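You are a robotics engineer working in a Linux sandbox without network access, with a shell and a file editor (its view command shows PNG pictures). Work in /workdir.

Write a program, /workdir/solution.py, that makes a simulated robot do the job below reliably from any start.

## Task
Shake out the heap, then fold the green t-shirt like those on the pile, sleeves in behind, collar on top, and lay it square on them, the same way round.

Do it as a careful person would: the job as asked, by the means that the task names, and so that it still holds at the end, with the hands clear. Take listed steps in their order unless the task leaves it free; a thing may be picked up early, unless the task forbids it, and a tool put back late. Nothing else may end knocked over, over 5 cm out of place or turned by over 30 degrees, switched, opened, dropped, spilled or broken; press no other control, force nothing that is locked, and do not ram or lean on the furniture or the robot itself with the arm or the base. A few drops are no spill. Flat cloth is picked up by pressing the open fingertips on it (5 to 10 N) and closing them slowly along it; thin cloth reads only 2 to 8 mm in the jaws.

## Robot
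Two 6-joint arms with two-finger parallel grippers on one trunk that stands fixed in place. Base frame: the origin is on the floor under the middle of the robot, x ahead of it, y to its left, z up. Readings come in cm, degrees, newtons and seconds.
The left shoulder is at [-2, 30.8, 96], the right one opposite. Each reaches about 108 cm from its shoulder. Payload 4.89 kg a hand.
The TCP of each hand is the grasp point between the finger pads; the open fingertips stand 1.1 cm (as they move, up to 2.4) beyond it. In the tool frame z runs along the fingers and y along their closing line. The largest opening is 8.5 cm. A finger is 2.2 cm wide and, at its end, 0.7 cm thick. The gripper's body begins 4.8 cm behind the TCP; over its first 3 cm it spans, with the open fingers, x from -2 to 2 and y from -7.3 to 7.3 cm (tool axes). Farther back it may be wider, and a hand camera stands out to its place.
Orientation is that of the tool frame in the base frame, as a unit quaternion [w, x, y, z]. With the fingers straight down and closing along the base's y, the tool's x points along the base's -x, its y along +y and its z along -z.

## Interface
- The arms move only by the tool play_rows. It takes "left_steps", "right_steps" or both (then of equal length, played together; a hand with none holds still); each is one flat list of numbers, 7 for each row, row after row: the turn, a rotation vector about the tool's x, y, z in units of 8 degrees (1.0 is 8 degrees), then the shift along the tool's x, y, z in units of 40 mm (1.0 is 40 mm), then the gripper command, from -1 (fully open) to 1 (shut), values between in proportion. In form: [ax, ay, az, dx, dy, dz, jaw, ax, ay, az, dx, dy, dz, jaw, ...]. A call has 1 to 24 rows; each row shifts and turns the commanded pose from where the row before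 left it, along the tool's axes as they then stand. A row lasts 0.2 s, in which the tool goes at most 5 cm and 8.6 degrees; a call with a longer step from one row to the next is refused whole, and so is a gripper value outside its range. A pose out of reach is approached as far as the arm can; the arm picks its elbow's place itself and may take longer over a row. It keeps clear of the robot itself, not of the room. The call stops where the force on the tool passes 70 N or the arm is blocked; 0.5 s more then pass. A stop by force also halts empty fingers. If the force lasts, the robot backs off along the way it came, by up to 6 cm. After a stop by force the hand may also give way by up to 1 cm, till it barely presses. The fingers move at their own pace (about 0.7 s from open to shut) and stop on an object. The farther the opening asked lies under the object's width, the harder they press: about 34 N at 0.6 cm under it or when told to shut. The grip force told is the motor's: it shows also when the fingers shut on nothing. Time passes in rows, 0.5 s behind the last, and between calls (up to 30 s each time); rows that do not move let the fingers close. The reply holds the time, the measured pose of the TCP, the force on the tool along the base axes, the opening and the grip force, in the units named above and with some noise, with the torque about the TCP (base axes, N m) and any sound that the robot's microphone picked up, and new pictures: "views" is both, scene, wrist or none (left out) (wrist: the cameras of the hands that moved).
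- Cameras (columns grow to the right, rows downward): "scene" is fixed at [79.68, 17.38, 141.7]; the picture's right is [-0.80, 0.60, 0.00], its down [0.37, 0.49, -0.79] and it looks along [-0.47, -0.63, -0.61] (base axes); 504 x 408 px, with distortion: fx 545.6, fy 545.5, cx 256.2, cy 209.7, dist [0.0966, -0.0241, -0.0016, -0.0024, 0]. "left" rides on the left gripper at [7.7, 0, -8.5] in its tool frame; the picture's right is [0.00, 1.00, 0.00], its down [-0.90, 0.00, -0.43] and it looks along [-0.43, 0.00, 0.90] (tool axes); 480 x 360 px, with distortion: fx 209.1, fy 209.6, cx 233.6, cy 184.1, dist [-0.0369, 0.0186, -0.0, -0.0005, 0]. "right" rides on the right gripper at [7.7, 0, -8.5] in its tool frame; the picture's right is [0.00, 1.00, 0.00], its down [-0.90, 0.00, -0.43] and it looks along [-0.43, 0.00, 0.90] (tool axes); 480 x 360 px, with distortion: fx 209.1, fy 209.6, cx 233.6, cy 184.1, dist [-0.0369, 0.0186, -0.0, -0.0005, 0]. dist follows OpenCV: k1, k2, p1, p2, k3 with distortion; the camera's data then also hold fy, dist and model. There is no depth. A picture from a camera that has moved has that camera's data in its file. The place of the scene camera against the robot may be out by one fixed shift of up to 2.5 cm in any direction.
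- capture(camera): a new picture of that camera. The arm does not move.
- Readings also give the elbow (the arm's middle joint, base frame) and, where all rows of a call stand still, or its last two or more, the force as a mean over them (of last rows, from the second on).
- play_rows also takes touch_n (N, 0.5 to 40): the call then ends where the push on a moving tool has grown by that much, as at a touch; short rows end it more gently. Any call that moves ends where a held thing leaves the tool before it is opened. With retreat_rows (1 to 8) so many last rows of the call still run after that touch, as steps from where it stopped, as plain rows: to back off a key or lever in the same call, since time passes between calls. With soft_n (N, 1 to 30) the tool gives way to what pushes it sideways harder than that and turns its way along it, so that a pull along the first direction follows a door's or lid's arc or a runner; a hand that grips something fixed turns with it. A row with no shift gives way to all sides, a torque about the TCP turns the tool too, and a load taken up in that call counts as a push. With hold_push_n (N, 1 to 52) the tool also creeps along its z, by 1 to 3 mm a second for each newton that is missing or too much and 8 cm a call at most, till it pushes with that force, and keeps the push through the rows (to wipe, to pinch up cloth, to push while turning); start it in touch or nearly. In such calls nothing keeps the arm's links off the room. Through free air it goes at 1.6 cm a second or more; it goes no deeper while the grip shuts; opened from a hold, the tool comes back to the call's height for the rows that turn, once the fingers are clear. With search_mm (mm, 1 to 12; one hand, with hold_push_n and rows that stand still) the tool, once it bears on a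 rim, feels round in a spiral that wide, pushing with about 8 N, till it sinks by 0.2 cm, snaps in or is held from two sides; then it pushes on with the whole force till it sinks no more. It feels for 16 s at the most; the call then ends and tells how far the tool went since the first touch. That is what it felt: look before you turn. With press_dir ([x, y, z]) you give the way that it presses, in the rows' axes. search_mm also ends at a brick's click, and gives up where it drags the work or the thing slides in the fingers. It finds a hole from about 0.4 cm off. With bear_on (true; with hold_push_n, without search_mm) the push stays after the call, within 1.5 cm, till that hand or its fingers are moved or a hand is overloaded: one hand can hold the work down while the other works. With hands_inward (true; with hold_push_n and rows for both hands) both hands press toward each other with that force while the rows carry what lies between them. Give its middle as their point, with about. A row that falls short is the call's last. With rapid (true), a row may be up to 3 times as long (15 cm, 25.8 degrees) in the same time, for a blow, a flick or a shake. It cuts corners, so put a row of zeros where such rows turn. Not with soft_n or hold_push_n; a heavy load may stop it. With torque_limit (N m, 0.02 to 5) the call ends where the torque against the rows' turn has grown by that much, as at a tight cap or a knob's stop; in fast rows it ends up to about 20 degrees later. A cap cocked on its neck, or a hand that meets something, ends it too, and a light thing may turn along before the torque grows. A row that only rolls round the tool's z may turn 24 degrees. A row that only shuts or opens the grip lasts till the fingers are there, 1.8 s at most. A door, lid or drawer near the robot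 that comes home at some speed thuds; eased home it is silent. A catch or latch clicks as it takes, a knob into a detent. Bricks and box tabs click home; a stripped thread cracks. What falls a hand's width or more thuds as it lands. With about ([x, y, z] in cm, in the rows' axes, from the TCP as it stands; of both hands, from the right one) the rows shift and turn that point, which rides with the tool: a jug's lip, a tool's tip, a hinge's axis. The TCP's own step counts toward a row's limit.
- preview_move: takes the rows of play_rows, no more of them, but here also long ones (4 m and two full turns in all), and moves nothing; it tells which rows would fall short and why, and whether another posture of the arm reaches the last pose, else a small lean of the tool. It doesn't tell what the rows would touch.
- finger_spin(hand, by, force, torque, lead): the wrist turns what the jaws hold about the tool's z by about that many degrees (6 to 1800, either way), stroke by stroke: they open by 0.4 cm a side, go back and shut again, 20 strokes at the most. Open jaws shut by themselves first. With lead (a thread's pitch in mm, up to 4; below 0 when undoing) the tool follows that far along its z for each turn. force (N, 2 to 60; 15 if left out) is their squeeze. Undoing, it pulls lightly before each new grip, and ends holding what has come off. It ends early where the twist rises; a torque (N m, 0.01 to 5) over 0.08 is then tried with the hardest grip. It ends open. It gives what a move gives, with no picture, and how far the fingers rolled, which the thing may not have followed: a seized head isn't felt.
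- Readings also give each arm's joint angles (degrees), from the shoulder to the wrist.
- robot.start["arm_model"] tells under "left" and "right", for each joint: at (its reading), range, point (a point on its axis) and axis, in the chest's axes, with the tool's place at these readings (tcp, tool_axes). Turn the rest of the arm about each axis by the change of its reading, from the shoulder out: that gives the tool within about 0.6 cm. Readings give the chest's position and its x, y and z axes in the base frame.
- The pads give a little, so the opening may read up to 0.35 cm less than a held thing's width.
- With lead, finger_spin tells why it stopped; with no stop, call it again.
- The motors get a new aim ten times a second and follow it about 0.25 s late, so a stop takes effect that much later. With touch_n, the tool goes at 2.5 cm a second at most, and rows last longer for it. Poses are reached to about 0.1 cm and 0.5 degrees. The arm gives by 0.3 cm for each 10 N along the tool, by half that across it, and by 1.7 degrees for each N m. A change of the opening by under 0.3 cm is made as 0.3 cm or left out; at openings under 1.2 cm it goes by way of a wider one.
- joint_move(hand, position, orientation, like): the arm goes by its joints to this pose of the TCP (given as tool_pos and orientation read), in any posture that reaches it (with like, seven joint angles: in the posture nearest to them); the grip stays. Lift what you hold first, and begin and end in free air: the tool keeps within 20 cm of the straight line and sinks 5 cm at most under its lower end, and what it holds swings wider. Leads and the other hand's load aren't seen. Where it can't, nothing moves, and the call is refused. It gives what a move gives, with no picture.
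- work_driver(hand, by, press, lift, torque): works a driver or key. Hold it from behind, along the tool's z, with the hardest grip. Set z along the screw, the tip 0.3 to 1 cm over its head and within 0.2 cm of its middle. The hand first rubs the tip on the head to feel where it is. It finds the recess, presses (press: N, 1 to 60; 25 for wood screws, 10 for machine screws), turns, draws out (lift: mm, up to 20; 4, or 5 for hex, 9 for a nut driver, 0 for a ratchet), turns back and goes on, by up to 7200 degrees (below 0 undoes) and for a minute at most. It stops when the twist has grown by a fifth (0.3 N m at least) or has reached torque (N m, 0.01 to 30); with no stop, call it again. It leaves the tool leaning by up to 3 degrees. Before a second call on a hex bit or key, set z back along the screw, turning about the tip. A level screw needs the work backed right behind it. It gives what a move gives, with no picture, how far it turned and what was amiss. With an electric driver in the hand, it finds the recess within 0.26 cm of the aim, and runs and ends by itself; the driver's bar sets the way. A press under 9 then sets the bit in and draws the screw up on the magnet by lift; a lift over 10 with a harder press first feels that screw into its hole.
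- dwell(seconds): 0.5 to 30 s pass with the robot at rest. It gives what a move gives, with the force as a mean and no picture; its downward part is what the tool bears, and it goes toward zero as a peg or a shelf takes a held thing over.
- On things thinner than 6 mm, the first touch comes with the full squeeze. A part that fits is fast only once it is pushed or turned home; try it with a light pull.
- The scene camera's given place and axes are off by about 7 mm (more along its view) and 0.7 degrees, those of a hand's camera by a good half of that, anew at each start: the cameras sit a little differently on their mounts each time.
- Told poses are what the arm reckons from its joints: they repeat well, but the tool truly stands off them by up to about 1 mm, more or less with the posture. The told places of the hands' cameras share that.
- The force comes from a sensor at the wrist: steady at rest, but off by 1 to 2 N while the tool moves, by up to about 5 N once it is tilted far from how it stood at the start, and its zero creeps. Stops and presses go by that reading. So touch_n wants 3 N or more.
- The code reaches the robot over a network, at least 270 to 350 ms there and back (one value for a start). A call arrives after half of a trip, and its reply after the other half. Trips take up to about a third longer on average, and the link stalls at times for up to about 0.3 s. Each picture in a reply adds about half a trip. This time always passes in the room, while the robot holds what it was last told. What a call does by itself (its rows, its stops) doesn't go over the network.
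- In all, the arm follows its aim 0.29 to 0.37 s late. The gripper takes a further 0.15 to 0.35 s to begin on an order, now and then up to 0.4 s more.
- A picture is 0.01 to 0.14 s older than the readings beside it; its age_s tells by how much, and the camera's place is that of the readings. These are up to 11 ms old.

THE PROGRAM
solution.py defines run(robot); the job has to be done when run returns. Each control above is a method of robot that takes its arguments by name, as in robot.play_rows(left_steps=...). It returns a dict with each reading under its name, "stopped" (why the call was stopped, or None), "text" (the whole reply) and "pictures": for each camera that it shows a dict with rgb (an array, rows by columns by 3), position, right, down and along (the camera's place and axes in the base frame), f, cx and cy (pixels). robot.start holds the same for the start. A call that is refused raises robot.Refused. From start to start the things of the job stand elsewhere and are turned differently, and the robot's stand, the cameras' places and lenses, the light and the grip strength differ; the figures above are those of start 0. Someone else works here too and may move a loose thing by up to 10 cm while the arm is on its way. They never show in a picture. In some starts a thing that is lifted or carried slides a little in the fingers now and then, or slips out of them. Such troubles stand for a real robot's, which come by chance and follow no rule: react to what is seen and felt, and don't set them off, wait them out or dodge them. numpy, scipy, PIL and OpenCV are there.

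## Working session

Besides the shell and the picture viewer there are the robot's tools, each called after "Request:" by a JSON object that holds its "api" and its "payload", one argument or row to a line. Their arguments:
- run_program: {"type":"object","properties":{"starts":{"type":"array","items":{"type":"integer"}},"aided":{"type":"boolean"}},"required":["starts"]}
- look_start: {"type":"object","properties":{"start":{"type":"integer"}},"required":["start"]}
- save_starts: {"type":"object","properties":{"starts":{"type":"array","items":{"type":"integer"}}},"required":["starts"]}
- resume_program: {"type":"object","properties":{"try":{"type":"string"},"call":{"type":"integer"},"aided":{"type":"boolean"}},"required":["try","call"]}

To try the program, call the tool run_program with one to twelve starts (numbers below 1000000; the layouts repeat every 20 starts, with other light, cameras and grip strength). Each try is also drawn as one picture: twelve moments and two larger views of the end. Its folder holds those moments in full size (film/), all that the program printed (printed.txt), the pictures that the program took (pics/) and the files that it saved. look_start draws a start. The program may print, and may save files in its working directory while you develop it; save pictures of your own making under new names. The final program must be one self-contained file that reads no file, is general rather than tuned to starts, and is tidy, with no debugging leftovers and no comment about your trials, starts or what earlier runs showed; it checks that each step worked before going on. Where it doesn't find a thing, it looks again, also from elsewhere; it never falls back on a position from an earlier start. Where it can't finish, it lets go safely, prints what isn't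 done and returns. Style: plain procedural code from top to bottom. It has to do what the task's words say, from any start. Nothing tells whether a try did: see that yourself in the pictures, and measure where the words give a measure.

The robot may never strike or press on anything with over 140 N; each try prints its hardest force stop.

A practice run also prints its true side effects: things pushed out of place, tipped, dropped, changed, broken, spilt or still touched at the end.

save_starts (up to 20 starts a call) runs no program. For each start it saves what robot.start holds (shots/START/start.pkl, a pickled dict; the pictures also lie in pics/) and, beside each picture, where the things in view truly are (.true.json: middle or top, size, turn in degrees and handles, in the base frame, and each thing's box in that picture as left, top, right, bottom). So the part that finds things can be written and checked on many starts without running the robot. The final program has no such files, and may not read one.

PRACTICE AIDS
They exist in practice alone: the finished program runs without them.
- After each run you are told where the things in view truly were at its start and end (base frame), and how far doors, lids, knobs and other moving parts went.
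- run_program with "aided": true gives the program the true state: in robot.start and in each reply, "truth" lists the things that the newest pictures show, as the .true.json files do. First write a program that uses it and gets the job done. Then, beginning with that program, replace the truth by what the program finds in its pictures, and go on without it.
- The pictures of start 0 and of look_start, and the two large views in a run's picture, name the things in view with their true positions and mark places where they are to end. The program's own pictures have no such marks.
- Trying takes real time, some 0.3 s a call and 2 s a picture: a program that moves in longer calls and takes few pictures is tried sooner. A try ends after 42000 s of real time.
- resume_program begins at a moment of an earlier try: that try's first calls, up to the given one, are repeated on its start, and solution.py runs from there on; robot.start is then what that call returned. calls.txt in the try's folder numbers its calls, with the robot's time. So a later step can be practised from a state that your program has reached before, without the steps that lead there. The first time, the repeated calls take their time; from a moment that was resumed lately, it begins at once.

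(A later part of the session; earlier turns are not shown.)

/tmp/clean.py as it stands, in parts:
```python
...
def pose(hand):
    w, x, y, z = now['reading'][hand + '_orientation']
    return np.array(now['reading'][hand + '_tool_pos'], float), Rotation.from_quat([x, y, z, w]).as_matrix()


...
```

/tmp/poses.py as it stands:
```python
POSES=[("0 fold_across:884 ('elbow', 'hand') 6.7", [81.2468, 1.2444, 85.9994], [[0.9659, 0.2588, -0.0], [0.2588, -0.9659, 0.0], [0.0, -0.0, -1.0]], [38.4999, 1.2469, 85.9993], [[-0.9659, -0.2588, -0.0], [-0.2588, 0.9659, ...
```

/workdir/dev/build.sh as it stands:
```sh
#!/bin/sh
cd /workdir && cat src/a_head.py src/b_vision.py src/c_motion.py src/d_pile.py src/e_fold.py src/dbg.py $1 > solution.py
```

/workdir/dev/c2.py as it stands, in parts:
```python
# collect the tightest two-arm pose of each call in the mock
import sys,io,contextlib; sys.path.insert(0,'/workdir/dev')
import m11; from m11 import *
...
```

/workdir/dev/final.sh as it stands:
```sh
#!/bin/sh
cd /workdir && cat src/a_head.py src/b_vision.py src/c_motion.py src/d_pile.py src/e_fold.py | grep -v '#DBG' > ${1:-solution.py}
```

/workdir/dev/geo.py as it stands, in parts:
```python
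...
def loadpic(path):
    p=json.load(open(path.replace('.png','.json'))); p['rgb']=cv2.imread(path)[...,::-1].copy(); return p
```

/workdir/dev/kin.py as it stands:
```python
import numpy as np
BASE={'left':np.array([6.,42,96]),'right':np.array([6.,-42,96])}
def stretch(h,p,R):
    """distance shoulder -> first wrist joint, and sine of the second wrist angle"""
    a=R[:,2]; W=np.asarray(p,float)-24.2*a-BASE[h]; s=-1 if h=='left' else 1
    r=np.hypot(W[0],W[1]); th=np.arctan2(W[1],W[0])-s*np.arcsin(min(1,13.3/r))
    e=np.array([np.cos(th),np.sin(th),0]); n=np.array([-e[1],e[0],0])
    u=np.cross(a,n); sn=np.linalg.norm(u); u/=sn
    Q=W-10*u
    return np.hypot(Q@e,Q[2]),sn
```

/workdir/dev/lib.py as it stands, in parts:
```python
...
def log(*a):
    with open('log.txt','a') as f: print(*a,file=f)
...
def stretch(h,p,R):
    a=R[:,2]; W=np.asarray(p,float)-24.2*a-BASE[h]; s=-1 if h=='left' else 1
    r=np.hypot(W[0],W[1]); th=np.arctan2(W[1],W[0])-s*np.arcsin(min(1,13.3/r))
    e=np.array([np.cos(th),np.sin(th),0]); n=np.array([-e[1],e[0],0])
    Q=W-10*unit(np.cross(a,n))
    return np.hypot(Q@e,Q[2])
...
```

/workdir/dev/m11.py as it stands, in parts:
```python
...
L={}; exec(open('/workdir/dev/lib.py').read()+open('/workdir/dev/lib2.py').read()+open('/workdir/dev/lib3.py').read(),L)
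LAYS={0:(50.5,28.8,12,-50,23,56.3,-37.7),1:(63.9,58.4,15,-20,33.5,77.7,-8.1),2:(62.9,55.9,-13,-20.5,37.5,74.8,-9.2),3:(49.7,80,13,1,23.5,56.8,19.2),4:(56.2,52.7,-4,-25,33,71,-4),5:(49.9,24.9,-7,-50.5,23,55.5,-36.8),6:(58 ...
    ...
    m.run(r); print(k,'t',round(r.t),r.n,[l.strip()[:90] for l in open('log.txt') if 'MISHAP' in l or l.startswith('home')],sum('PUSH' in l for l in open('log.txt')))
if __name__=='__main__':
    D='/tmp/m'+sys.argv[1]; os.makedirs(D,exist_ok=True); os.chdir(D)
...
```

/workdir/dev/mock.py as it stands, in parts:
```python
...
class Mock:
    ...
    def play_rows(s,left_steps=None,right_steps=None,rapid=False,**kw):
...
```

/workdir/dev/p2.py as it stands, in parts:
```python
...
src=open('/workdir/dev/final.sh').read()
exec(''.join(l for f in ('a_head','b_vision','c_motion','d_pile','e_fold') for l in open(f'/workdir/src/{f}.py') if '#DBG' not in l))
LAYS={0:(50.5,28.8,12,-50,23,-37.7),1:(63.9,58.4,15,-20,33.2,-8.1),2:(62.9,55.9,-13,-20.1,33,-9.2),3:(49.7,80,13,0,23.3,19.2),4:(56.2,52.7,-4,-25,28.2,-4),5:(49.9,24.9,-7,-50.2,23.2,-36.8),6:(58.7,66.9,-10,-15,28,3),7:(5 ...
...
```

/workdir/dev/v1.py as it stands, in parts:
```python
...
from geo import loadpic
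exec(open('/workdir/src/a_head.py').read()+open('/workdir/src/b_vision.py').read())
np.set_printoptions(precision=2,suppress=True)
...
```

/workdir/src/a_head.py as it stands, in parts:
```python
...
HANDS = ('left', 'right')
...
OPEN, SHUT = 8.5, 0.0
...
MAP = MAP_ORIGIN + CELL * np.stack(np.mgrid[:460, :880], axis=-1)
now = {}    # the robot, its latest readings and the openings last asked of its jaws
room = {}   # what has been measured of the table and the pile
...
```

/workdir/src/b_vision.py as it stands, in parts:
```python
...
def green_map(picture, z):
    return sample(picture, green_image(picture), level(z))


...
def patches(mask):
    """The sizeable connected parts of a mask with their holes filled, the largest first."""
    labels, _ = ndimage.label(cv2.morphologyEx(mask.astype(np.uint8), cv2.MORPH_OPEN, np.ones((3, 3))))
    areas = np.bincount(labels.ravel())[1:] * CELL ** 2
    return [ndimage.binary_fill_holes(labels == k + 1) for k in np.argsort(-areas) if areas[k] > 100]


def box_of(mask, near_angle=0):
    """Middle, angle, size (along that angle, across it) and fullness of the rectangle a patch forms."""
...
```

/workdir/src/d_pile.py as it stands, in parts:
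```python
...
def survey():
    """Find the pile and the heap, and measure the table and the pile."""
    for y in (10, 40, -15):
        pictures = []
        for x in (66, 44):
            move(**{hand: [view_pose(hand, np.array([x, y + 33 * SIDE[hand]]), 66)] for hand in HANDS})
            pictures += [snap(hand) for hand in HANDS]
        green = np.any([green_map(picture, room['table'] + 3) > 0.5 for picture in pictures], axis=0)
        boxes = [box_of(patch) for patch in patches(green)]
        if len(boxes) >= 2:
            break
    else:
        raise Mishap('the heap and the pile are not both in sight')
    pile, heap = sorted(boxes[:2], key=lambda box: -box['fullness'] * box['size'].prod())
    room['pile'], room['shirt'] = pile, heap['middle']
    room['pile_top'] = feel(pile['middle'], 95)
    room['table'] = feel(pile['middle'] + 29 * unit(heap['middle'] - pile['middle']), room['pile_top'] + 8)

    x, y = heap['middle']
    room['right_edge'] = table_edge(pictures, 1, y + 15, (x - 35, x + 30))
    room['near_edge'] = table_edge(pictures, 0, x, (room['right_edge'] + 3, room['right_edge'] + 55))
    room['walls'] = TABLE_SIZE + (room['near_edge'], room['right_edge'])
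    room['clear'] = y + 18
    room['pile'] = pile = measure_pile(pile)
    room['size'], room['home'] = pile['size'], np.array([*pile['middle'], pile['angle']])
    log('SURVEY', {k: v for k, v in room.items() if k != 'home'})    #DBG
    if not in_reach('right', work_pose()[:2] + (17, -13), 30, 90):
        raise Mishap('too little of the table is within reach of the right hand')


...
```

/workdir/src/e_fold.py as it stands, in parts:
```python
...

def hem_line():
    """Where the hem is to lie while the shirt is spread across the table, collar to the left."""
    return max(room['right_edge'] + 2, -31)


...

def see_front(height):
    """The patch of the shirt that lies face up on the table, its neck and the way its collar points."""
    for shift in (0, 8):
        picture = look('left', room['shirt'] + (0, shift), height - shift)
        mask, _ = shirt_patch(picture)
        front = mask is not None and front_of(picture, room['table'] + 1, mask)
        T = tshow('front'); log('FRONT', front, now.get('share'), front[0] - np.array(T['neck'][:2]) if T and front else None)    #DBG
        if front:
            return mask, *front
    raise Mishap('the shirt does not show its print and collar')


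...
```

```bash
cd /workdir && grep -c " short " runs/02[0135]*/log.txt | grep -v ":0"; grep -h -A1 " short " runs/02[0135]*/log.txt | cut -c1-150 | head -60; grep -A1 "^FLAT" runs/02[0135]_start{16,516,816,322,622,922,2}/log.txt 2>/dev/null | grep pinched | cut -c1-250; grep -A1 "^FLAT" /tmp/m16/log.txt /tmp/m2/log.txt | grep pinched | cut -c1-250
```

```text
runs/021_start148/log.txt:1
runs/023_start546/log.txt:1
runs/023_start622/log.txt:1
  short left [ 62.89  17.83 170.8 ] [ 62.    18.46 171.04]
high t 119.3 | l [62.89, 17.83, 170.8] F[4.5, -0.9, 0.9] gap 0.4 g 40.0 j -4.1 | r [38.03, 3.64, 110.92] F[0.9, 1.6, 2.3] gap 8.51 g 0.1 j 16.0
--
  short left [ 63.03  12.58 170.77] [ 62.    12.75 171.01]
high t 650.5 | l [63.03, 12.58, 170.77] F[1.0, -1.9, -0.2] gap 0.36 g 38.8 j -3.5 | r [37.54, -0.77, 110.87] F[-4.9, 0.0, 0.1] gap 8.52 g 0.0 j 16.1
--
  short left [ 62.75   7.73 170.58] [ 62.     8.2  170.98]
high t 397.1 | l [62.75, 7.73, 170.58] F[2.3, 2.2, 0.4] gap 0.4 g 10.5 j -3.4 | r [37.25, -4.34, 110.91] F[-0.7, -1.4, 0.8] gap 8.47 g 0.0 j 16.1
runs/023_start516/log.txt-pinched t 409.5 | l [80.26, 17.95, 76.66] F[-1.9, 0.8, 7.8] gap 0.4 g 13.2 j -157.0 | r [41.67, 17.13, 76.66] F[0.0, 1.0, 5.6] gap 0.36 g 39.6 j 32.5
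runs/025_start816/log.txt-pinched t 190.6 | l [81.76, 18.37, 76.62] F[0.3, 1.3, 7.2] gap 0.37 g 38.4 j -157.4 | r [42.44, 17.74, 76.75] F[1.2, -0.2, 6.4] gap 0.33 g 38.8 j 32.4
runs/025_start816/log.txt-pinched t 898.5 | l [82.66, 20.88, 76.67] F[-1.2, 1.2, 6.3] gap 0.33 g 38.9 j -159.3 | r [44.03, 17.49, 76.77] F[-0.3, 1.0, 7.3] gap 0.41 g 38.3 j 31.6
runs/021_start322/log.txt-pinched t 206.1 | l [78.8, 12.98, 76.64] F[-1.7, 0.3, 7.4] gap 0.43 g 12.2 j -153.1 | r [38.98, 12.61, 76.72] F[0.8, 0.1, 6.8] gap 0.65 g 8.1 j 31.7
runs/023_start622/log.txt-pinched t 203.0 | l [78.04, 14.76, 76.6] F[-1.1, 0.6, 8.0] gap 0.36 g 27.8 j -154.1 | r [39.29, 13.5, 76.81] F[1.0, -0.1, 6.3] gap 0.36 g 29.6 j 32.2
/tmp/m16/log.txt-pinched t 187.2 | l [86.06, 18.72, 77.3] F[0.0, 0.0, 0.0] gap 0.6 g 30 j 8.9 | r [42.94, 18.68, 77.3] F[0.0, 0.0, 0.0] gap 0.6 g 30 j -1.1
/tmp/m2/log.txt-pinched t 184.6 | l [85.05, 13.72, 77.3] F[0.0, 0.0, 0.0] gap 0.6 g 30 j 4.9 | r [41.94, 13.69, 77.3] F[0.0, 0.0, 0.0] gap 0.6 g 30 j 0.1
```

```bash
cd /workdir && cat > dev/c3.py <<'E'
import sys; sys.path.insert(0,'/workdir/dev')
from geo import *
exec(open('/workdir/src/a_head.py').read()+open('/workdir/src/b_vision.py').read())
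for n in ('126','296'):
    p=loadpic(f'/workdir/runs/027_start1103/pics/{n}_left.png')
    m=min(patches((green_map(p,77.8)>.5)&(MAP[...,1]>38)),key=lambda m:np.linalg.norm(MAP[m].mean(0)-(44,60))); print(box_of(m,-90))
E
python3 dev/c3.py; cat > dev/e15.py <<'E'

def rows_of(paths):
    steps={}
    for hand,path in paths.items():
        position,orientation=pose(hand); rows=[]
        for p,R in path:
            turn=Rotation.from_matrix(orientation.T@R).as_rotvec(degrees=True)
            rows+=[*turn/8,*orientation.T@(p-position)/4,1]; position,orientation=p,R
        steps[hand+'_steps']=[float(v) for v in rows]
    return steps
def run(robot):
    now.update(robot=robot, reading=robot.start, left=SHUT, right=SHUT)
    P={h:pose(h) for h in HANDS}
    for d in ((-.4,.4,0),(-.6,0,0)):
        steps=rows_of({h:[(pose(h)[0]+k*np.array(d),pose(h)[1]) for k in range(1,13)] for h in HANDS})
        print(robot.preview_move(**steps)['text'])
        now['reading']=r=robot.play_rows(**steps); print(r['stopped'],r['left_tool_pos'],r['right_tool_pos'])
        now['reading']=r=robot.play_rows(**rows_of({h:[(pose(h)[0]+(P[h][0]-pose(h)[0])*k/3,P[h][1]) for k in (1,2,3)] for h in HANDS})); print(r['stopped'])
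E
dev/build.sh dev/e15.py
```

```text
{'middle': array([44.20389559, 61.29662927]), 'angle': np.float64(-88.66467586160647), 'size': array([34.63436607, 27.60591398]), 'fullness': np.float64(0.9850427454926081)}
{'middle': array([44.41385087, 61.08804453]), 'angle': np.float64(-88.6789890919304), 'size': array([34.68346326, 27.62060608]), 'fullness': np.float64(0.9833860779733773)}
```

Request:
{"api": "resume_program", "payload": {
  "try": "027_start1103",
  "call": 100
}}

```text
start 1103: the program ran to its end; ended at 325 s after 6 calls; force stops 0; side effects: pile board was pushed out of place; crew tee is still touched; picture: runs/031_start1103/film.png
truly, at the start (base frame, cm): green t-shirt middle [56.8, 19.2, 78.1], its own corners (two of the hem, then the upper outer ends) [[68.8, 13.9, 74.3], [54.3, 17.6, 74.2], [69.8, 25.0, 74.1], [61.9, 9.7, 74.1]], the middle of its top edge [45.8, 26.8, 74.8], 13% lying open; folded green t-shirt middle [49.7, 80.0, 77.8], turned -77.0 degrees
truly, at the end (base frame, cm): green t-shirt middle [38.2, 52.6, 117.4], its own corners (two of the hem, then the upper outer ends) [[41.5, 39.5, 94.4], [39.0, 39.9, 129.2], [34.3, 48.5, 114.8], [41.8, 49.3, 87.8]], the middle of its top edge [41.1, 36.2, 122.6], 8% lying open
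left hand would fall short: row 7 (row 7: the arm would meet the other arm; short by 0.6 cm and 0.0 degrees; another posture of the arm reaches the last pose)
None [33.94, 67.47, 136.22] [36.62, 40.41, 133.35]
None
right hand would fall short: row 7, 8, 9, 10 (row 7: the arm would meet the other arm; short by 0.6 cm and 0.0 degrees; no clear posture reaches the last pose from here)
None [32.0, 65.14, 136.3] [35.75, 37.73, 133.36]
None
```

```bash
cd /workdir && dev/final.sh
```

```text
(no output)
```

```bash
cd /workdir && cat > dev/c4.py <<'E'
# fit the capsule model to the preview probes
import sys,re,glob; sys.path.insert(0,'/workdir/dev')
from m11 import *
from scipy.optimize import least_squares
exec(open('/tmp/poses.py').read())
D=[]
for P,l in zip(POSES,open(glob.glob('/workdir/runs/030*/log.txt')[0])):
    m=re.search(r'\(row (\d+): the arm would meet',l)
    if m:
        name,pl,Rl,pr,Rr,g,n=P; off=4-.6*(int(m[1])-4.5); D.append((name,np.array(pl),np.array(Rl),np.array(pr)+off*np.array(g),np.array(Rr)))
np.set_printoptions(precision=1,suppress=True,linewidth=200)
for name,pl,Rl,pr,Rr in D:
    G=L['gaps'](L['links']('left',pl,Rl)[0],L['links']('right',pr,Rr)[0],n=25)
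    print('%-52s'%name,*['%s-%s %.1f;'%(L['NAMES'][i//11],L['NAMES'][i%11],G.ravel()[i]) for i in np.argsort(G.ravel())[:4]])
E
python3 dev/c4.py; grep -h -A1 "^FLAT" runs/021*/log.txt runs/025*/log.txt | grep pinched | awk '{print $6,$7,$(NF-11),$(NF-10)}'
```

```text
0 fold_across:884 ('elbow', 'hand') 6.7              elbow-hand 2.6; elbow-w2 3.2; upper-hand 3.8; upper-w2 4.4;
0 fold_across:892 ('camera', 'upper') 3.8            camera-upper 3.5; hand-elbow 3.5; knuckles-upper 4.4; hand-upper 4.8;
0 fold_across:897 ('camera', 'upper') 4.1            camera-upper 3.5; hand-elbow 3.8; knuckles-upper 4.3; hand-upper 4.8;
2 fold_across:884 ('elbow', 'hand') 2.0              elbow-hand 3.9; upper-hand 5.0; elbow-w2 5.5; upper-w2 6.4;
2 fold_across:889 ('elbow', 'hand') 7.6              elbow-hand 4.1; upper-hand 5.0; elbow-w2 5.4; upper-w2 6.2;
2 fold_across:892 ('hand', 'elbow') 3.4              hand-elbow 3.5; camera-upper 3.9; camera-elbow 4.5; knuckles-upper 4.7;
2 fold_across:897 ('hand', 'elbow') 3.9              hand-elbow 3.5; camera-upper 3.9; knuckles-upper 4.4; hand-upper 4.7;
3 fold_across:884 ('upper', 'w2') 0.9                upper-w2 -0.1; upper-w1 0.4; upper-hand 2.9; elbow-hand 4.7;
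3 fold_across:889 ('upper', 'w2') 5.5                upper-w2 1.0; upper-hand 1.0; upper-w1 1.7; elbow-hand 7.0;
3 fold_sides:958 ('elbow', 'knuckles') 5.2           elbow-knuckles 5.3; upper-knuckles 6.6; elbow-hand 7.2; upper-hand 8.6;
3 fold_sides:961 ('elbow', 'knuckles') 7.2           elbow-knuckles 5.5; upper-knuckles 6.5; elbow-hand 6.9; upper-hand 8.3;
3 fold_sides:963 ('shoulder', 'w2') 3.0              shoulder-w2 3.1; upper-w2 3.6; shoulder-w1 3.7; upper-w1 4.2;
3 fold_sides:965 ('shoulder', 'w2') 3.0              shoulder-w2 3.1; upper-w2 3.6; shoulder-w1 3.7; upper-w1 4.2;
8 fold_across:884 ('upper', 'hand') 2.9              upper-hand 2.8; upper-w2 3.8; elbow-hand 4.3; upper-w1 5.3;
8 fold_across:889 ('upper', 'hand') 6.4              upper-hand 0.5; upper-w2 2.1; elbow-hand 4.7; upper-w1 5.6;
8 fold_across:892 ('knuckles', 'elbow') 6.1          knuckles-elbow 5.6; knuckles-upper 6.2; hand-elbow 7.0; hand-upper 8.3;
8 fold_across:897 ('knuckles', 'elbow') 7.6          knuckles-elbow 5.4; knuckles-upper 5.8; hand-elbow 6.9; hand-upper 8.1;
8 fold_sides:963 ('shoulder', 'knuckles') 8.2        shoulder-knuckles 1.1; shoulder-hand 2.7; upper-knuckles 3.7; shoulder-camera 4.9;
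8 fold_sides:965 ('shoulder', 'knuckles') 7.3        shoulder-knuckles 0.8; shoulder-hand 2.8; upper-knuckles 3.5; shoulder-camera 5.3;
10 fold_across:884 ('upper', 'hand') 2.9             upper-hand 2.9; upper-w2 4.0; elbow-hand 4.3; upper-w1 5.6;
10 fold_across:889 ('upper', 'hand') 6.6             upper-hand 1.3; upper-w2 2.9; elbow-hand 5.2; upper-w1 6.3;
10 fold_across:892 ('knuckles', 'elbow') 6.7         knuckles-elbow 5.6; knuckles-upper 6.1; hand-elbow 6.6; hand-upper 7.9;
10 fold_across:897 ('knuckles', 'upper') 8.1         knuckles-elbow 5.3; knuckles-upper 5.6; hand-elbow 6.5; hand-upper 7.7;
11 fold_across:884 ('upper', 'w2') 2.7               upper-w2 0.4; upper-w1 1.1; upper-hand 1.2; elbow-hand 4.3;
11 fold_across:889 ('upper', 'hand') 5.8             upper-hand 0.4; upper-w2 1.8; upper-w1 4.2; elbow-hand 7.6;
11 fold_sides:963 ('shoulder', 'knuckles') 3.3       shoulder-knuckles 2.2; shoulder-hand 2.6; shoulder-camera 4.5; upper-knuckles 4.6;
11 fold_sides:965 ('shoulder', 'knuckles') 2.0       shoulder-knuckles 1.5; shoulder-hand 3.0; upper-knuckles 4.1; shoulder-camera 5.0;
13 fold_across:884 ('elbow', 'hand') 5.5             elbow-hand 2.0; elbow-w2 2.4; upper-hand 3.2; upper-w2 3.6;
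13 fold_across:892 ('hand', 'elbow') 3.2             hand-elbow 3.7; camera-upper 4.1; camera-elbow 4.6; knuckles-elbow 4.9;
13 fold_across:897 ('hand', 'elbow') 3.6             hand-elbow 3.6; camera-upper 4.0; knuckles-upper 4.7; camera-elbow 4.8;
16 fold_across:884 ('elbow', 'hand') 1.0             elbow-hand 4.1; upper-hand 4.9; elbow-w2 6.0; upper-w2 6.6;
16 fold_across:889 ('elbow', 'hand') 6.4             elbow-hand 4.7; upper-hand 5.2; elbow-w2 6.3; upper-w2 6.6;
16 fold_across:892 ('knuckles', 'elbow') 5.2         knuckles-elbow 4.6; hand-elbow 5.2; knuckles-upper 5.3; camera-elbow 6.2;
16 fold_across:897 ('knuckles', 'elbow') 3.9         hand-elbow 4.8; knuckles-elbow 4.9; knuckles-upper 5.2; camera-upper 5.9;
19 fold_across:884 ('upper', 'hand') 3.7             upper-hand 3.0; elbow-hand 4.4; upper-w2 4.5; elbow-w2 6.4;
19 fold_across:889 ('upper', 'hand') 7.9             upper-hand 1.4; upper-w2 2.7; elbow-hand 5.3; elbow-w2 6.9;
19 fold_across:892 ('knuckles', 'upper') 7.3         knuckles-upper 5.1; hand-elbow 5.7; knuckles-elbow 5.9; hand-upper 6.9;
19 fold_across:897 ('knuckles', 'upper') 7.2         knuckles-upper 4.9; hand-elbow 5.8; knuckles-elbow 6.1; hand-upper 6.7;
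[77.53, 14.15, [38.43, 13.55,
[80.11, 3.79, [39.42, 1.14,
[76.2, 20.03, [37.15, 19.67,
[78.08, 16.37, [37.38, 16.9,
[75.83, 27.81, [35.39, 27.28,
[78.8, 12.98, [38.98, 12.61,
[83.51, 3.23, [44.65, 0.58,
[75.58, 8.93, [39.05, 8.27,
[81.76, 18.37, [42.44, 17.74,
[82.66, 20.88, [44.03, 17.49,
[77.13, 17.88, [38.06, 17.79,
[79.27, 20.86, [41.19, 18.3,
[78.36, 0.18, [37.91, 0.23,
[75.12, 26.77, [35.17, 28.09,
```

```bash
cd /workdir && grep -h "^HALF" -B2 runs/021*/log.txt runs/025*/log.txt | grep FRONT | cut -c1-80 | head -20; cat > dev/c5.py <<'E'
# clearance margins and leans of the two-handed steps, per layout
import sys,io,contextlib; sys.path.insert(0,'/workdir/dev')
from m11 import *
N=L['NAMES']; T=np.full((11,11),3.0)
for a,b,t in (('elbow','hand',4.2),('elbow','knuckles',4.2),('upper','hand',1),('upper','w2',.5),('upper','w1',.5),('shoulder','knuckles',1),('camera','upper',3.5),('camera','elbow',4.2)):
    T[N.index(a),N.index(b)]=T[N.index(b),N.index(a)]=t
SRC=''.join(open(f'/workdir/src/{f}.py').read() for f in ('a_head','b_vision','c_motion','d_pile','e_fold'))
SRC='\n'.join(l for l in SRC.split('\n') if '#DBG' not in l)
NEAR={2:33,4:28,8:29,10:23,16:38}
def study(subs=(),lays=(0,13,2,16,15,8,10,19,11,3),dx=0,dy=0):
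    src=SRC
    for a,b in subs: assert a in src,a; src=src.replace(a,b)
    for k in lays:
        m={}; exec(src,m); now,room=m['now'],m['room']; v=LAYS[k]; xn=NEAR.get(k,v[4]); yr=min(v[3],0)
        room.update(table=74,pile_top=78.8,right_edge=yr,near_edge=xn,walls=np.array([xn+80,yr+153]),size=np.array([34.5,27.3]))
        P={'left':(np.array([48,62,116.]),m['tool'](-60)),'right':(np.array([48,-35,116.]),m['tool'](90))}; m['pose']=lambda h:P[h]; res=[]
        def play(paths,**kw):
            worst=(99,); lean=0; st=0
            for i in range(len(next(iter(paths.values())))):
                for h in paths: P[h]=paths[h][i][:2]
                G=L['gaps'](L['links']('left',*P['left'])[0],L['links']('right',*P['right'])[0])-T
                worst=min(worst,(G.min(),G.argmin())); lean=max(lean,np.degrees(np.arccos(-P['right'][1][2,2]))); st=max(st,*[stretch(h,*P[h])[0] for h in P])
            if len(paths)==2 and i>0 and not kw: res.append('%4.1f/%2d%s'%(min(worst[0],9.9),lean,'!' if st>81 else ' '))
        class R:
            def dwell(s,**k): return {}
        m.update(play=play,holding=lambda h:len(res)!=now.get('n'),gap=lambda h:.6,squeeze=lambda h:30); now.update(left=0,right=0,robot=R())
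        hem=m['hem_line'](); x=max(xn+3,min(37,xn+17))
        m['see_front']=lambda h:(None,np.array([x+21+dx*.5,hem+66+dy*.5]),91); m['span']=lambda *a:(-22.5,22.5)
        m['fold_across'](); res.append('|'); now['n']=len(res)
        f=room['shirt']; a=-95; neck=f+m['toward'](a)*14.5; w=m['work_pose']()
        room['pile']=dict(middle=np.array([w[0]+dx,f[1]+18+3.5+17.25+3.5+dy+15.5*np.sin(np.radians(-90-w[2]))]),angle=w[2])
        m['fold_sides'](neck,a,34.5); print('%2d'%k,*res,room['pile']['middle'].round())
if __name__=='__main__':
    print('   pinch    lift     turn     lay      rel     |  pinch    lift     over     down     turn     lay      rel'); study()
E
python3 dev/c5.py
```

```text
FRONT (array([ 53.44, -16.83]), np.float64(-92.72878383405538)) (np.float64(1.0)
FRONT (array([ 54.87, -17.1 ]), np.float64(-93.093306724244)) (np.float64(1.0), 
FRONT (array([54.37, -5.77]), np.float64(-92.825985918139)) (np.float64(1.0), np
FRONT (array([ 54.43, -17.01]), np.float64(-93.0489251629936)) (np.float64(1.0),
FRONT (array([ 55.02, -18.38]), np.float64(-94.49642121957946)) (np.float64(1.0)
FRONT (array([ 53.67, -17.59]), np.float64(-94.99030667226575)) (np.float64(1.0)
FRONT (array([ 54.49, -10.26]), np.float64(-93.33992614905507)) (np.float64(0.97
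FRONT (array([ 54.79, -17.71]), np.float64(-91.10737911584948)) (np.float64(0.97
FRONT (array([ 53.47, -13.47]), np.float64(-91.20648238056822)) (np.float64(1.0)
FRONT (array([ 54.27, -13.29]), np.float64(-92.70912346286384)) (np.float64(1.0)
FRONT (array([52.96, -3.29]), np.float64(-93.12979534903305)) (np.float64(0.975)
FRONT (array([ 53.78, -18.54]), np.float64(-93.02058562163577)) (np.float64(1.0)
FRONT (array([ 54.69, -18.04]), np.float64(-92.30274274878361)) (np.float64(1.0)
FRONT (array([ 52.82, -17.64]), np.float64(-94.25105156855102)) (np.float64(1.0)
FRONT (array([ 59.81, -16.35]), np.float64(-93.10544306593279)) (np.float64(1.0)
FRONT (array([ 52.94, -16.31]), np.float64(-92.97805026832292)) (np.float64(1.0)
FRONT (array([ 52.59, -16.02]), np.float64(-94.08117911383545)) (np.float64(1.0)
FRONT (array([ 58.59, -13.11]), np.float64(-93.9824325347547)) (np.float64(1.0),
FRONT (array([ 58.67, -13.77]), np.float64(-93.06395232780447)) (np.float64(1.0)
FRONT (array([ 53.13, -12.15]), np.float64(-92.1822591754238)) (np.float64(1.0),
   pinch    lift     turn     lay      rel     |  pinch    lift     over     down     turn     lay      rel
 0  4.7/ 0   9.9/25   1.1/22   1.4/10   9.9/ 0  |  9.9/ 0   9.9/14   9.9/20   9.9/19   9.9/22   9.9/20   9.9/15  [52. 39.]
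13  3.0/ 0   7.8/25   0.6/22   1.0/10   9.9/ 8  |  9.9/ 0   9.9/14   9.9/21   9.9/22   9.9/26   9.9/23   9.9/15  [56. 39.]
 2  2.7/ 0   7.9/25   1.1/22   1.5/10   9.9/ 2  |  9.9/ 0   9.9/14   9.9/20   9.9/19   9.9/22   9.9/20   9.9/15  [52. 39.]
16  0.4/ 0   5.3/25   3.0/22   2.3/14   9.9/14  |  9.9/ 0   9.9/14   9.9/27   9.9/29   9.9/34   9.9/31   9.9/15  [55. 44.]
15  2.4/ 0   7.5/25   3.9/22   3.9/ 9   9.9/ 4  |  9.9/ 0   9.9/14   9.9/24   9.9/24   9.9/29   9.9/26   9.9/15  [52. 44.]
 8  2.2/ 0   7.1/25   4.7/22   6.4/14   9.9/14  |  9.9/ 0   9.9/14   9.0/33   9.9/32   9.9/40   7.2/36   7.3/15  [51. 50.]
10  2.2/ 0   7.1/25   4.6/22   6.3/12   9.9/12  |  9.9/ 0   9.9/14   9.9/33   9.9/31   9.9/40   7.8/36   8.1/15  [51. 49.]
19  3.1/ 0   8.2/25   4.5/22   4.6/ 9   9.9/ 8  |  9.9/ 0   9.9/14   9.9/27   9.9/25   9.9/30   9.9/27   9.9/15  [52. 45.]
11  2.3/ 0   6.2/25   7.7/22   8.1/23   9.9/23  |  9.9/ 0   9.9/14   1.6/36   3.6/34   9.9/38   0.3/36   0.3/15  [45. 54.]
 3  1.5/ 0   6.0/25   9.5/22   9.7/36   9.9/36  |  9.9/ 0   9.9/14  -1.3/42   0.8/43   9.9/52  -0.5/48   0.2/15  [44. 59.]/workdir/dev/c5.py:22: RuntimeWarning: invalid value encountered in arccos
  worst=min(worst,(G.min(),G.argmin())); lean=max(lean,np.degrees(np.arccos(-P['right'][1][2,2]))); st=max(st,*[stretch(h,*P[h])[0] for h in P])
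```

```bash
cd /workdir && cat > /tmp/s.py <<'E'
import sys,warnings; sys.path.insert(0,'/workdir/dev'); warnings.simplefilter('ignore')
from c5 import *
print('fold y 19'); study([("max(hem_line() + 33, 15)","max(hem_line() + 33, 19)")],(0,13,2,16))
print('fold y 21'); study([("max(hem_line() + 33, 15)","max(hem_line() + 33, 21)")],(0,13,2,16))
print('approach 7'); study([("for back in (12, 3.3)","for back in (7, 3.3)")],(0,13,2,16,8,3))
print('approach 3.4'); study([("for back in (12, 3.3)","for back in (3.4, 3.3)")],(0,13,2,16,8,3))
for x in (47,50,53):
  for a in (-90,-100,-110):
    print('work',x,a); study([("np.clip(x, 44, 52)), y, -90]",f"{x}), y, {a}]")],(11,3))
E
python3 /tmp/s.py
```

```text
fold y 19
 0  4.7/ 0   9.9/25   3.6/22   3.7/ 9   9.9/ 5  |  9.9/ 0   9.9/14   9.9/24   9.9/23   9.9/29   9.9/26   9.9/15  [52. 43.]
13  3.0/ 0   7.8/25   2.7/22   1.3/14   9.9/14  |  9.9/ 0   9.9/14   9.9/27   9.9/29   9.9/34   9.9/31   9.9/15  [56. 43.]
 2  2.7/ 0   7.9/25   3.6/22   3.6/ 9   9.9/ 6  |  9.9/ 0   9.9/14   9.9/24   9.9/23   9.9/29   9.9/26   9.9/15  [52. 43.]
16  0.4/ 0   5.3/25   3.0/22   2.3/14   9.9/14  |  9.9/ 0   9.9/14   9.9/27   9.9/29   9.9/34   9.9/31   9.9/15  [55. 44.]
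fold y 21
 0  4.7/ 0   9.9/25   4.8/22   4.9/ 9   9.9/ 6  |  9.9/ 0   9.9/14   9.9/27   9.9/27   9.9/32   9.9/29   9.8/15  [52. 45.]
13  3.0/ 0   7.8/25   3.4/22   3.0/17   9.9/17  |  9.9/ 0   9.9/14   9.9/30   9.9/30   9.9/40   9.9/37   9.9/15  [56. 45.]
 2  2.7/ 0   7.9/25   4.7/22   4.8/ 9   9.9/ 6  |  9.9/ 0   9.9/14   9.9/27   9.9/27   9.9/32   9.9/29   9.8/15  [52. 45.]
16  0.4/ 0   5.3/25   3.6/22   3.3/16   9.9/16  |  9.9/ 0   9.9/14   9.9/30   9.9/30   9.9/37   9.9/34   9.9/15  [55. 45.]
approach 7
 0  6.0/ 0   9.9/25   1.1/22   1.4/10   9.9/ 0  |  9.9/ 0   9.9/14   9.9/20   9.9/19   9.9/22   9.9/20   9.9/15  [52. 39.]
13  3.8/ 0   7.8/25   0.6/22   1.0/10   9.9/ 8  |  9.9/ 0   9.9/14   9.9/21   9.9/22   9.9/26   9.9/23   9.9/15  [56. 39.]
 2  4.9/ 0   7.9/25   1.1/22   1.5/10   9.9/ 2  |  9.9/ 0   9.9/14   9.9/20   9.9/19   9.9/22   9.9/20   9.9/15  [52. 39.]
16  2.7/ 0   5.3/25   3.0/22   2.3/14   9.9/14  |  9.9/ 0   9.9/14   9.9/27   9.9/29   9.9/34   9.9/31   9.9/15  [55. 44.]
 8  4.6/ 0   7.1/25   4.7/22   6.4/14   9.9/14  |  9.9/ 0   9.9/14   9.0/33   9.9/32   9.9/40   7.2/36   7.3/15  [51. 50.]
 3  3.7/ 0   6.0/25   9.5/22   9.7/36   9.9/36  |  9.9/ 0   9.9/14  -1.3/42   0.8/43   9.9/52  -0.5/48   0.2/15  [44. 59.]
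approach 3.4
 0  7.0/ 0   9.9/25   1.1/22   1.4/10   9.9/ 0  |  9.9/ 0   9.9/14   9.9/20   9.9/19   9.9/22   9.9/20   9.9/15  [52. 39.]
13  4.6/ 0   7.8/25   0.6/22   1.0/10   9.9/ 8  |  9.9/ 0   9.9/14   9.9/21   9.9/22   9.9/26   9.9/23   9.9/15  [56. 39.]
 2  6.6/ 0   7.9/25   1.1/22   1.5/10   9.9/ 2  |  9.9/ 0   9.9/14   9.9/20   9.9/19   9.9/22   9.9/20   9.9/15  [52. 39.]
16  4.2/ 0   5.3/25   3.0/22   2.3/14   9.9/14  |  9.9/ 0   9.9/14   9.9/27   9.9/29   9.9/34   9.9/31   9.9/15  [55. 44.]
 8  6.1/ 0   7.1/25   4.7/22   6.4/14   9.9/14  |  9.9/ 0   9.9/14   9.0/33   9.9/32   9.9/40   7.2/36   7.3/15  [51. 50.]
 3  5.0/ 0   6.0/25   9.5/22   9.7/36   9.9/36  |  9.9/ 0   9.9/14  -1.3/42   0.8/43   9.9/52  -0.5/48   0.2/15  [44. 59.]
work 47 -90
11  2.3/ 0   6.2/25   7.7/22   8.1/23   9.9/23  |  9.9/ 0   9.9/14   3.4/37   5.3/37   9.9/44   3.1/40   3.1/15  [47. 54.]
 3  1.5/ 0   6.0/25   9.5/22   9.7/36   9.9/36  |  9.9/ 0   9.9/14   0.9/44   3.0/48   9.9/62   1.2/58   1.8/14  [47. 59.]
work 47 -100
11  2.3/ 0   6.2/25   7.7/22   8.1/23   9.9/23  |  9.9/ 0   9.9/14  -1.7/42   0.3/40   9.9/38  -0.1/36   0.6/14  [47. 57.]
 3  1.5/ 0   6.0/25   9.5/22   9.7/36   9.9/36  |  9.9/ 0   9.9/14  -4.0/52  -2.0/50   9.9/55  -1.6/52  -1.1/20  [47. 62.]
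work 47 -110
11  2.3/ 0   6.2/25   7.7/22   8.1/23   9.9/23  |  9.9/ 0   9.9/14  -7.9/49  -6.0/47   9.9/35  -3.3/34  -2.7/18  [47. 60.]
 3  1.5/ 0   6.0/25   9.5/22   9.7/36   9.9/36  |  9.9/ 0   9.9/14  -8.5/63  -7.5/60   9.9/48  -5.5/46  -5.3/33  [47. 65.]
work 50 -90
11  2.3/ 0   6.2/25   7.7/22   8.1/23   9.9/23  |  9.9/ 0   9.9/14   6.3/39   8.0/40   9.9/51   4.9/46   5.5/15  [50. 54.]
 3  1.5/ 0   6.0/25   9.5/22   9.7/36   9.9/36  |  9.9/ 0   9.9/14   3.4/47   5.2/54   9.9/68   3.4/63   3.9/18  [50. 59.]
work 50 -100
11  2.3/ 0   6.2/25   7.7/22   8.1/23   9.9/23  |  9.9/ 0   9.9/14   0.1/43   2.0/42   9.9/44   2.1/41   2.6/15  [50. 57.]
 3  1.5/ 0   6.0/25   9.5/22   9.7/36   9.9/36  |  9.9/ 0   9.9/14  -1.5/54   0.2/53   9.9/65  -1.4/60  -0.9/21  [50. 62.]
work 50 -110
11  2.3/ 0   6.2/25   7.7/22   8.1/23   9.9/23  |  9.9/ 0   9.9/14  -5.0/52  -3.2/50   9.9/40  -0.8/39  -0.4/21  [50. 60.]
 3  1.5/ 0   6.0/25   9.5/22   9.7/36   9.9/36  |  9.9/ 0   9.9/14  -7.5/65  -5.6/62   9.9/56  -3.7/54  -3.7/36  [50. 65.]
work 53 -90
11  2.3/ 0   6.2/25   7.7/22   8.1/23   9.9/23  |  9.9/ 0   9.9/14   8.1/40   9.8/45   9.9/57   7.1/53   7.6/15  [53. 54.]
 3  1.5/ 0   6.0/25   9.5/22   9.7/36   9.9/36  |  9.9/ 0   9.9/14   5.7/50   7.4/67   9.9/70!  4.8/66!  5.2/21  [53. 59.]
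work 53 -100
11  2.3/ 0   6.2/25   7.7/22   8.1/23   9.9/23  |  9.9/ 0   9.9/14   2.3/46   4.0/45   9.9/50   4.6/47   5.1/18  [53. 57.]
 3  1.5/ 0   6.0/25   9.5/22   9.7/36   9.9/36  |  9.9/ 0   9.9/14  -0.3/56   1.5/55   9.9/68!  3.2/65   3.5/26  [53. 62.]
work 53 -110
11  2.3/ 0   6.2/25   7.7/22   8.1/23   9.9/23  |  9.9/ 0   9.9/14  -3.7/54  -2.0/51   9.9/45   1.6/44   1.8/24  [53. 60.]
 3  1.5/ 0   6.0/25   9.5/22   9.7/36   9.9/36  |  9.9/ 0   9.9/14  -5.4/69  -3.8/66   9.9/71  -0.6/67  -1.0/40  [53. 65.]
```

```bash
cd /workdir && cat > /tmp/s.py <<'E'
import sys,warnings; sys.path.insert(0,'/workdir/dev'); warnings.simplefilter('ignore')
from c5 import *
for x in (44,47):
  for ll,l in ((15,35),(15,45),(15,55),(30,45)):
    print('work',x,ll,l); study([("np.clip(x, 44, 52)), y, -90]",f"{x}), y, -90]"),("pile['angle'] + 180, (15, 15)",f"pile['angle'] + 180, ({ll}, {l})")],(11,3))
  print('work',x,-82); study([("np.clip(x, 44, 52)), y, -90]",f"{x}), y, -82]")],(11,3),dy=2)
E
python3 /tmp/s.py
```

```text
work 44 15 35
11  2.3/ 0   6.2/25   7.7/22   8.1/23   9.9/23  |  9.9/ 0   9.9/35   1.1/35   3.1/35   9.9/44  -0.1/41  -0.2/35  [44. 54.]
 3  1.5/ 0   6.0/25   9.5/22   9.7/36   9.9/36  |  9.9/ 0   9.9/35  -0.7/44   1.3/44   9.9/53  -0.7/50  -0.7/35  [44. 59.]
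work 44 15 45
11  2.3/ 0   6.2/25   7.7/22   8.1/23   9.9/23  |  9.9/ 0   9.9/45   1.4/45   3.3/45   9.9/45   0.6/45   0.6/45  [44. 54.]
 3  1.5/ 0   6.0/25   9.5/22   9.7/36   9.9/36  |  9.9/ 0   9.9/45  -0.5/45   1.5/48   9.9/57  -0.5/54  -0.5/45  [44. 59.]
work 44 15 55
11  2.3/ 0   6.2/25   7.7/22   8.1/23   9.9/23  |  9.9/ 0   9.9/55   1.5/55   3.5/55   9.9/55   0.7/55   0.7/46  [44. 54.]
 3  1.5/ 0   6.0/25   9.5/22   9.7/36   9.9/36  |  9.9/ 0   9.9/55  -0.3/55   1.7/55   9.9/57  -0.5/57  -0.5/46  [44. 59.]
work 44 30 45
11  2.3/ 0   6.2/25   7.7/22   8.1/23   9.9/23  |  9.9/ 0   9.9/45   0.9/45   2.1/45   9.9/45   0.5/45   0.5/45  [44. 54.]
 3  1.5/ 0   6.0/25   9.5/22   9.7/36   9.9/36  |  9.9/ 0   9.9/45  -0.5/45   0.5/48   9.9/57  -0.6/54  -0.6/45  [44. 59.]
work 44 -82
11  1.8/ 0   6.0/25   7.7/22   8.1/23   9.9/23  |  9.9/ 0   9.9/14   3.9/34   5.9/38   9.9/46   1.2/42   1.2/15  [44. 54.]
 3  1.4/ 0   5.6/25   9.3/22   9.7/36   9.9/36  |  9.9/ 0   9.9/14   2.2/42   4.1/52   9.9/69   1.3/64   1.6/15  [44. 59.]
work 47 15 35
11  2.3/ 0   6.2/25   7.7/22   8.1/23   9.9/23  |  9.9/ 0   9.9/35   4.0/38   5.9/41   9.9/47   3.1/44   3.0/35  [47. 54.]
 3  1.5/ 0   6.0/25   9.5/22   9.7/36   9.9/36  |  9.9/ 0   9.9/35   2.0/47   3.9/48   9.9/63   2.4/58   2.7/35  [47. 59.]
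work 47 15 45
11  2.3/ 0   6.2/25   7.7/22   8.1/23   9.9/23  |  9.9/ 0   9.9/45   4.3/45   6.2/45   9.9/51   3.6/49   3.6/45  [47. 54.]
 3  1.5/ 0   6.0/25   9.5/22   9.7/36   9.9/36  |  9.9/ 0   9.9/45   2.3/48   4.1/54   9.9/65   2.7/61   2.7/45  [47. 59.]
work 47 15 55
11  2.3/ 0   6.2/25   7.7/22   8.1/23   9.9/23  |  9.9/ 0   9.9/55   4.5/55   6.4/55   9.9/55   3.6/55   3.6/46  [47. 54.]
 3  1.5/ 0   6.0/25   9.5/22   9.7/36   9.9/36  |  9.9/ 0   9.9/55   2.4/55   4.3/58   9.9/68   2.8/64   2.7/46  [47. 59.]
work 47 30 45
11  2.3/ 0   6.2/25   7.7/22   8.1/23   9.9/23  |  9.9/ 0   9.9/45   3.5/45   4.8/45   9.9/51   3.4/49   3.4/45  [47. 54.]
 3  1.5/ 0   6.0/25   9.5/22   9.7/36   9.9/36  |  9.9/ 0   9.9/45   2.0/48   3.0/54   9.9/65   2.5/61   2.5/45  [47. 59.]
work 47 -82
11  1.8/ 0   6.0/25   7.7/22   8.1/23   9.9/23  |  9.9/ 0   9.9/14   7.0/37   8.9/44   9.9/53   4.6/49   4.6/15  [47. 54.]
 3  1.4/ 0   5.6/25   9.3/22   9.7/36   9.9/36  |  9.9/ 0   9.9/14   4.6/44   6.6/62   9.9/69!  3.0/64   3.6/14  [47. 59.]
```

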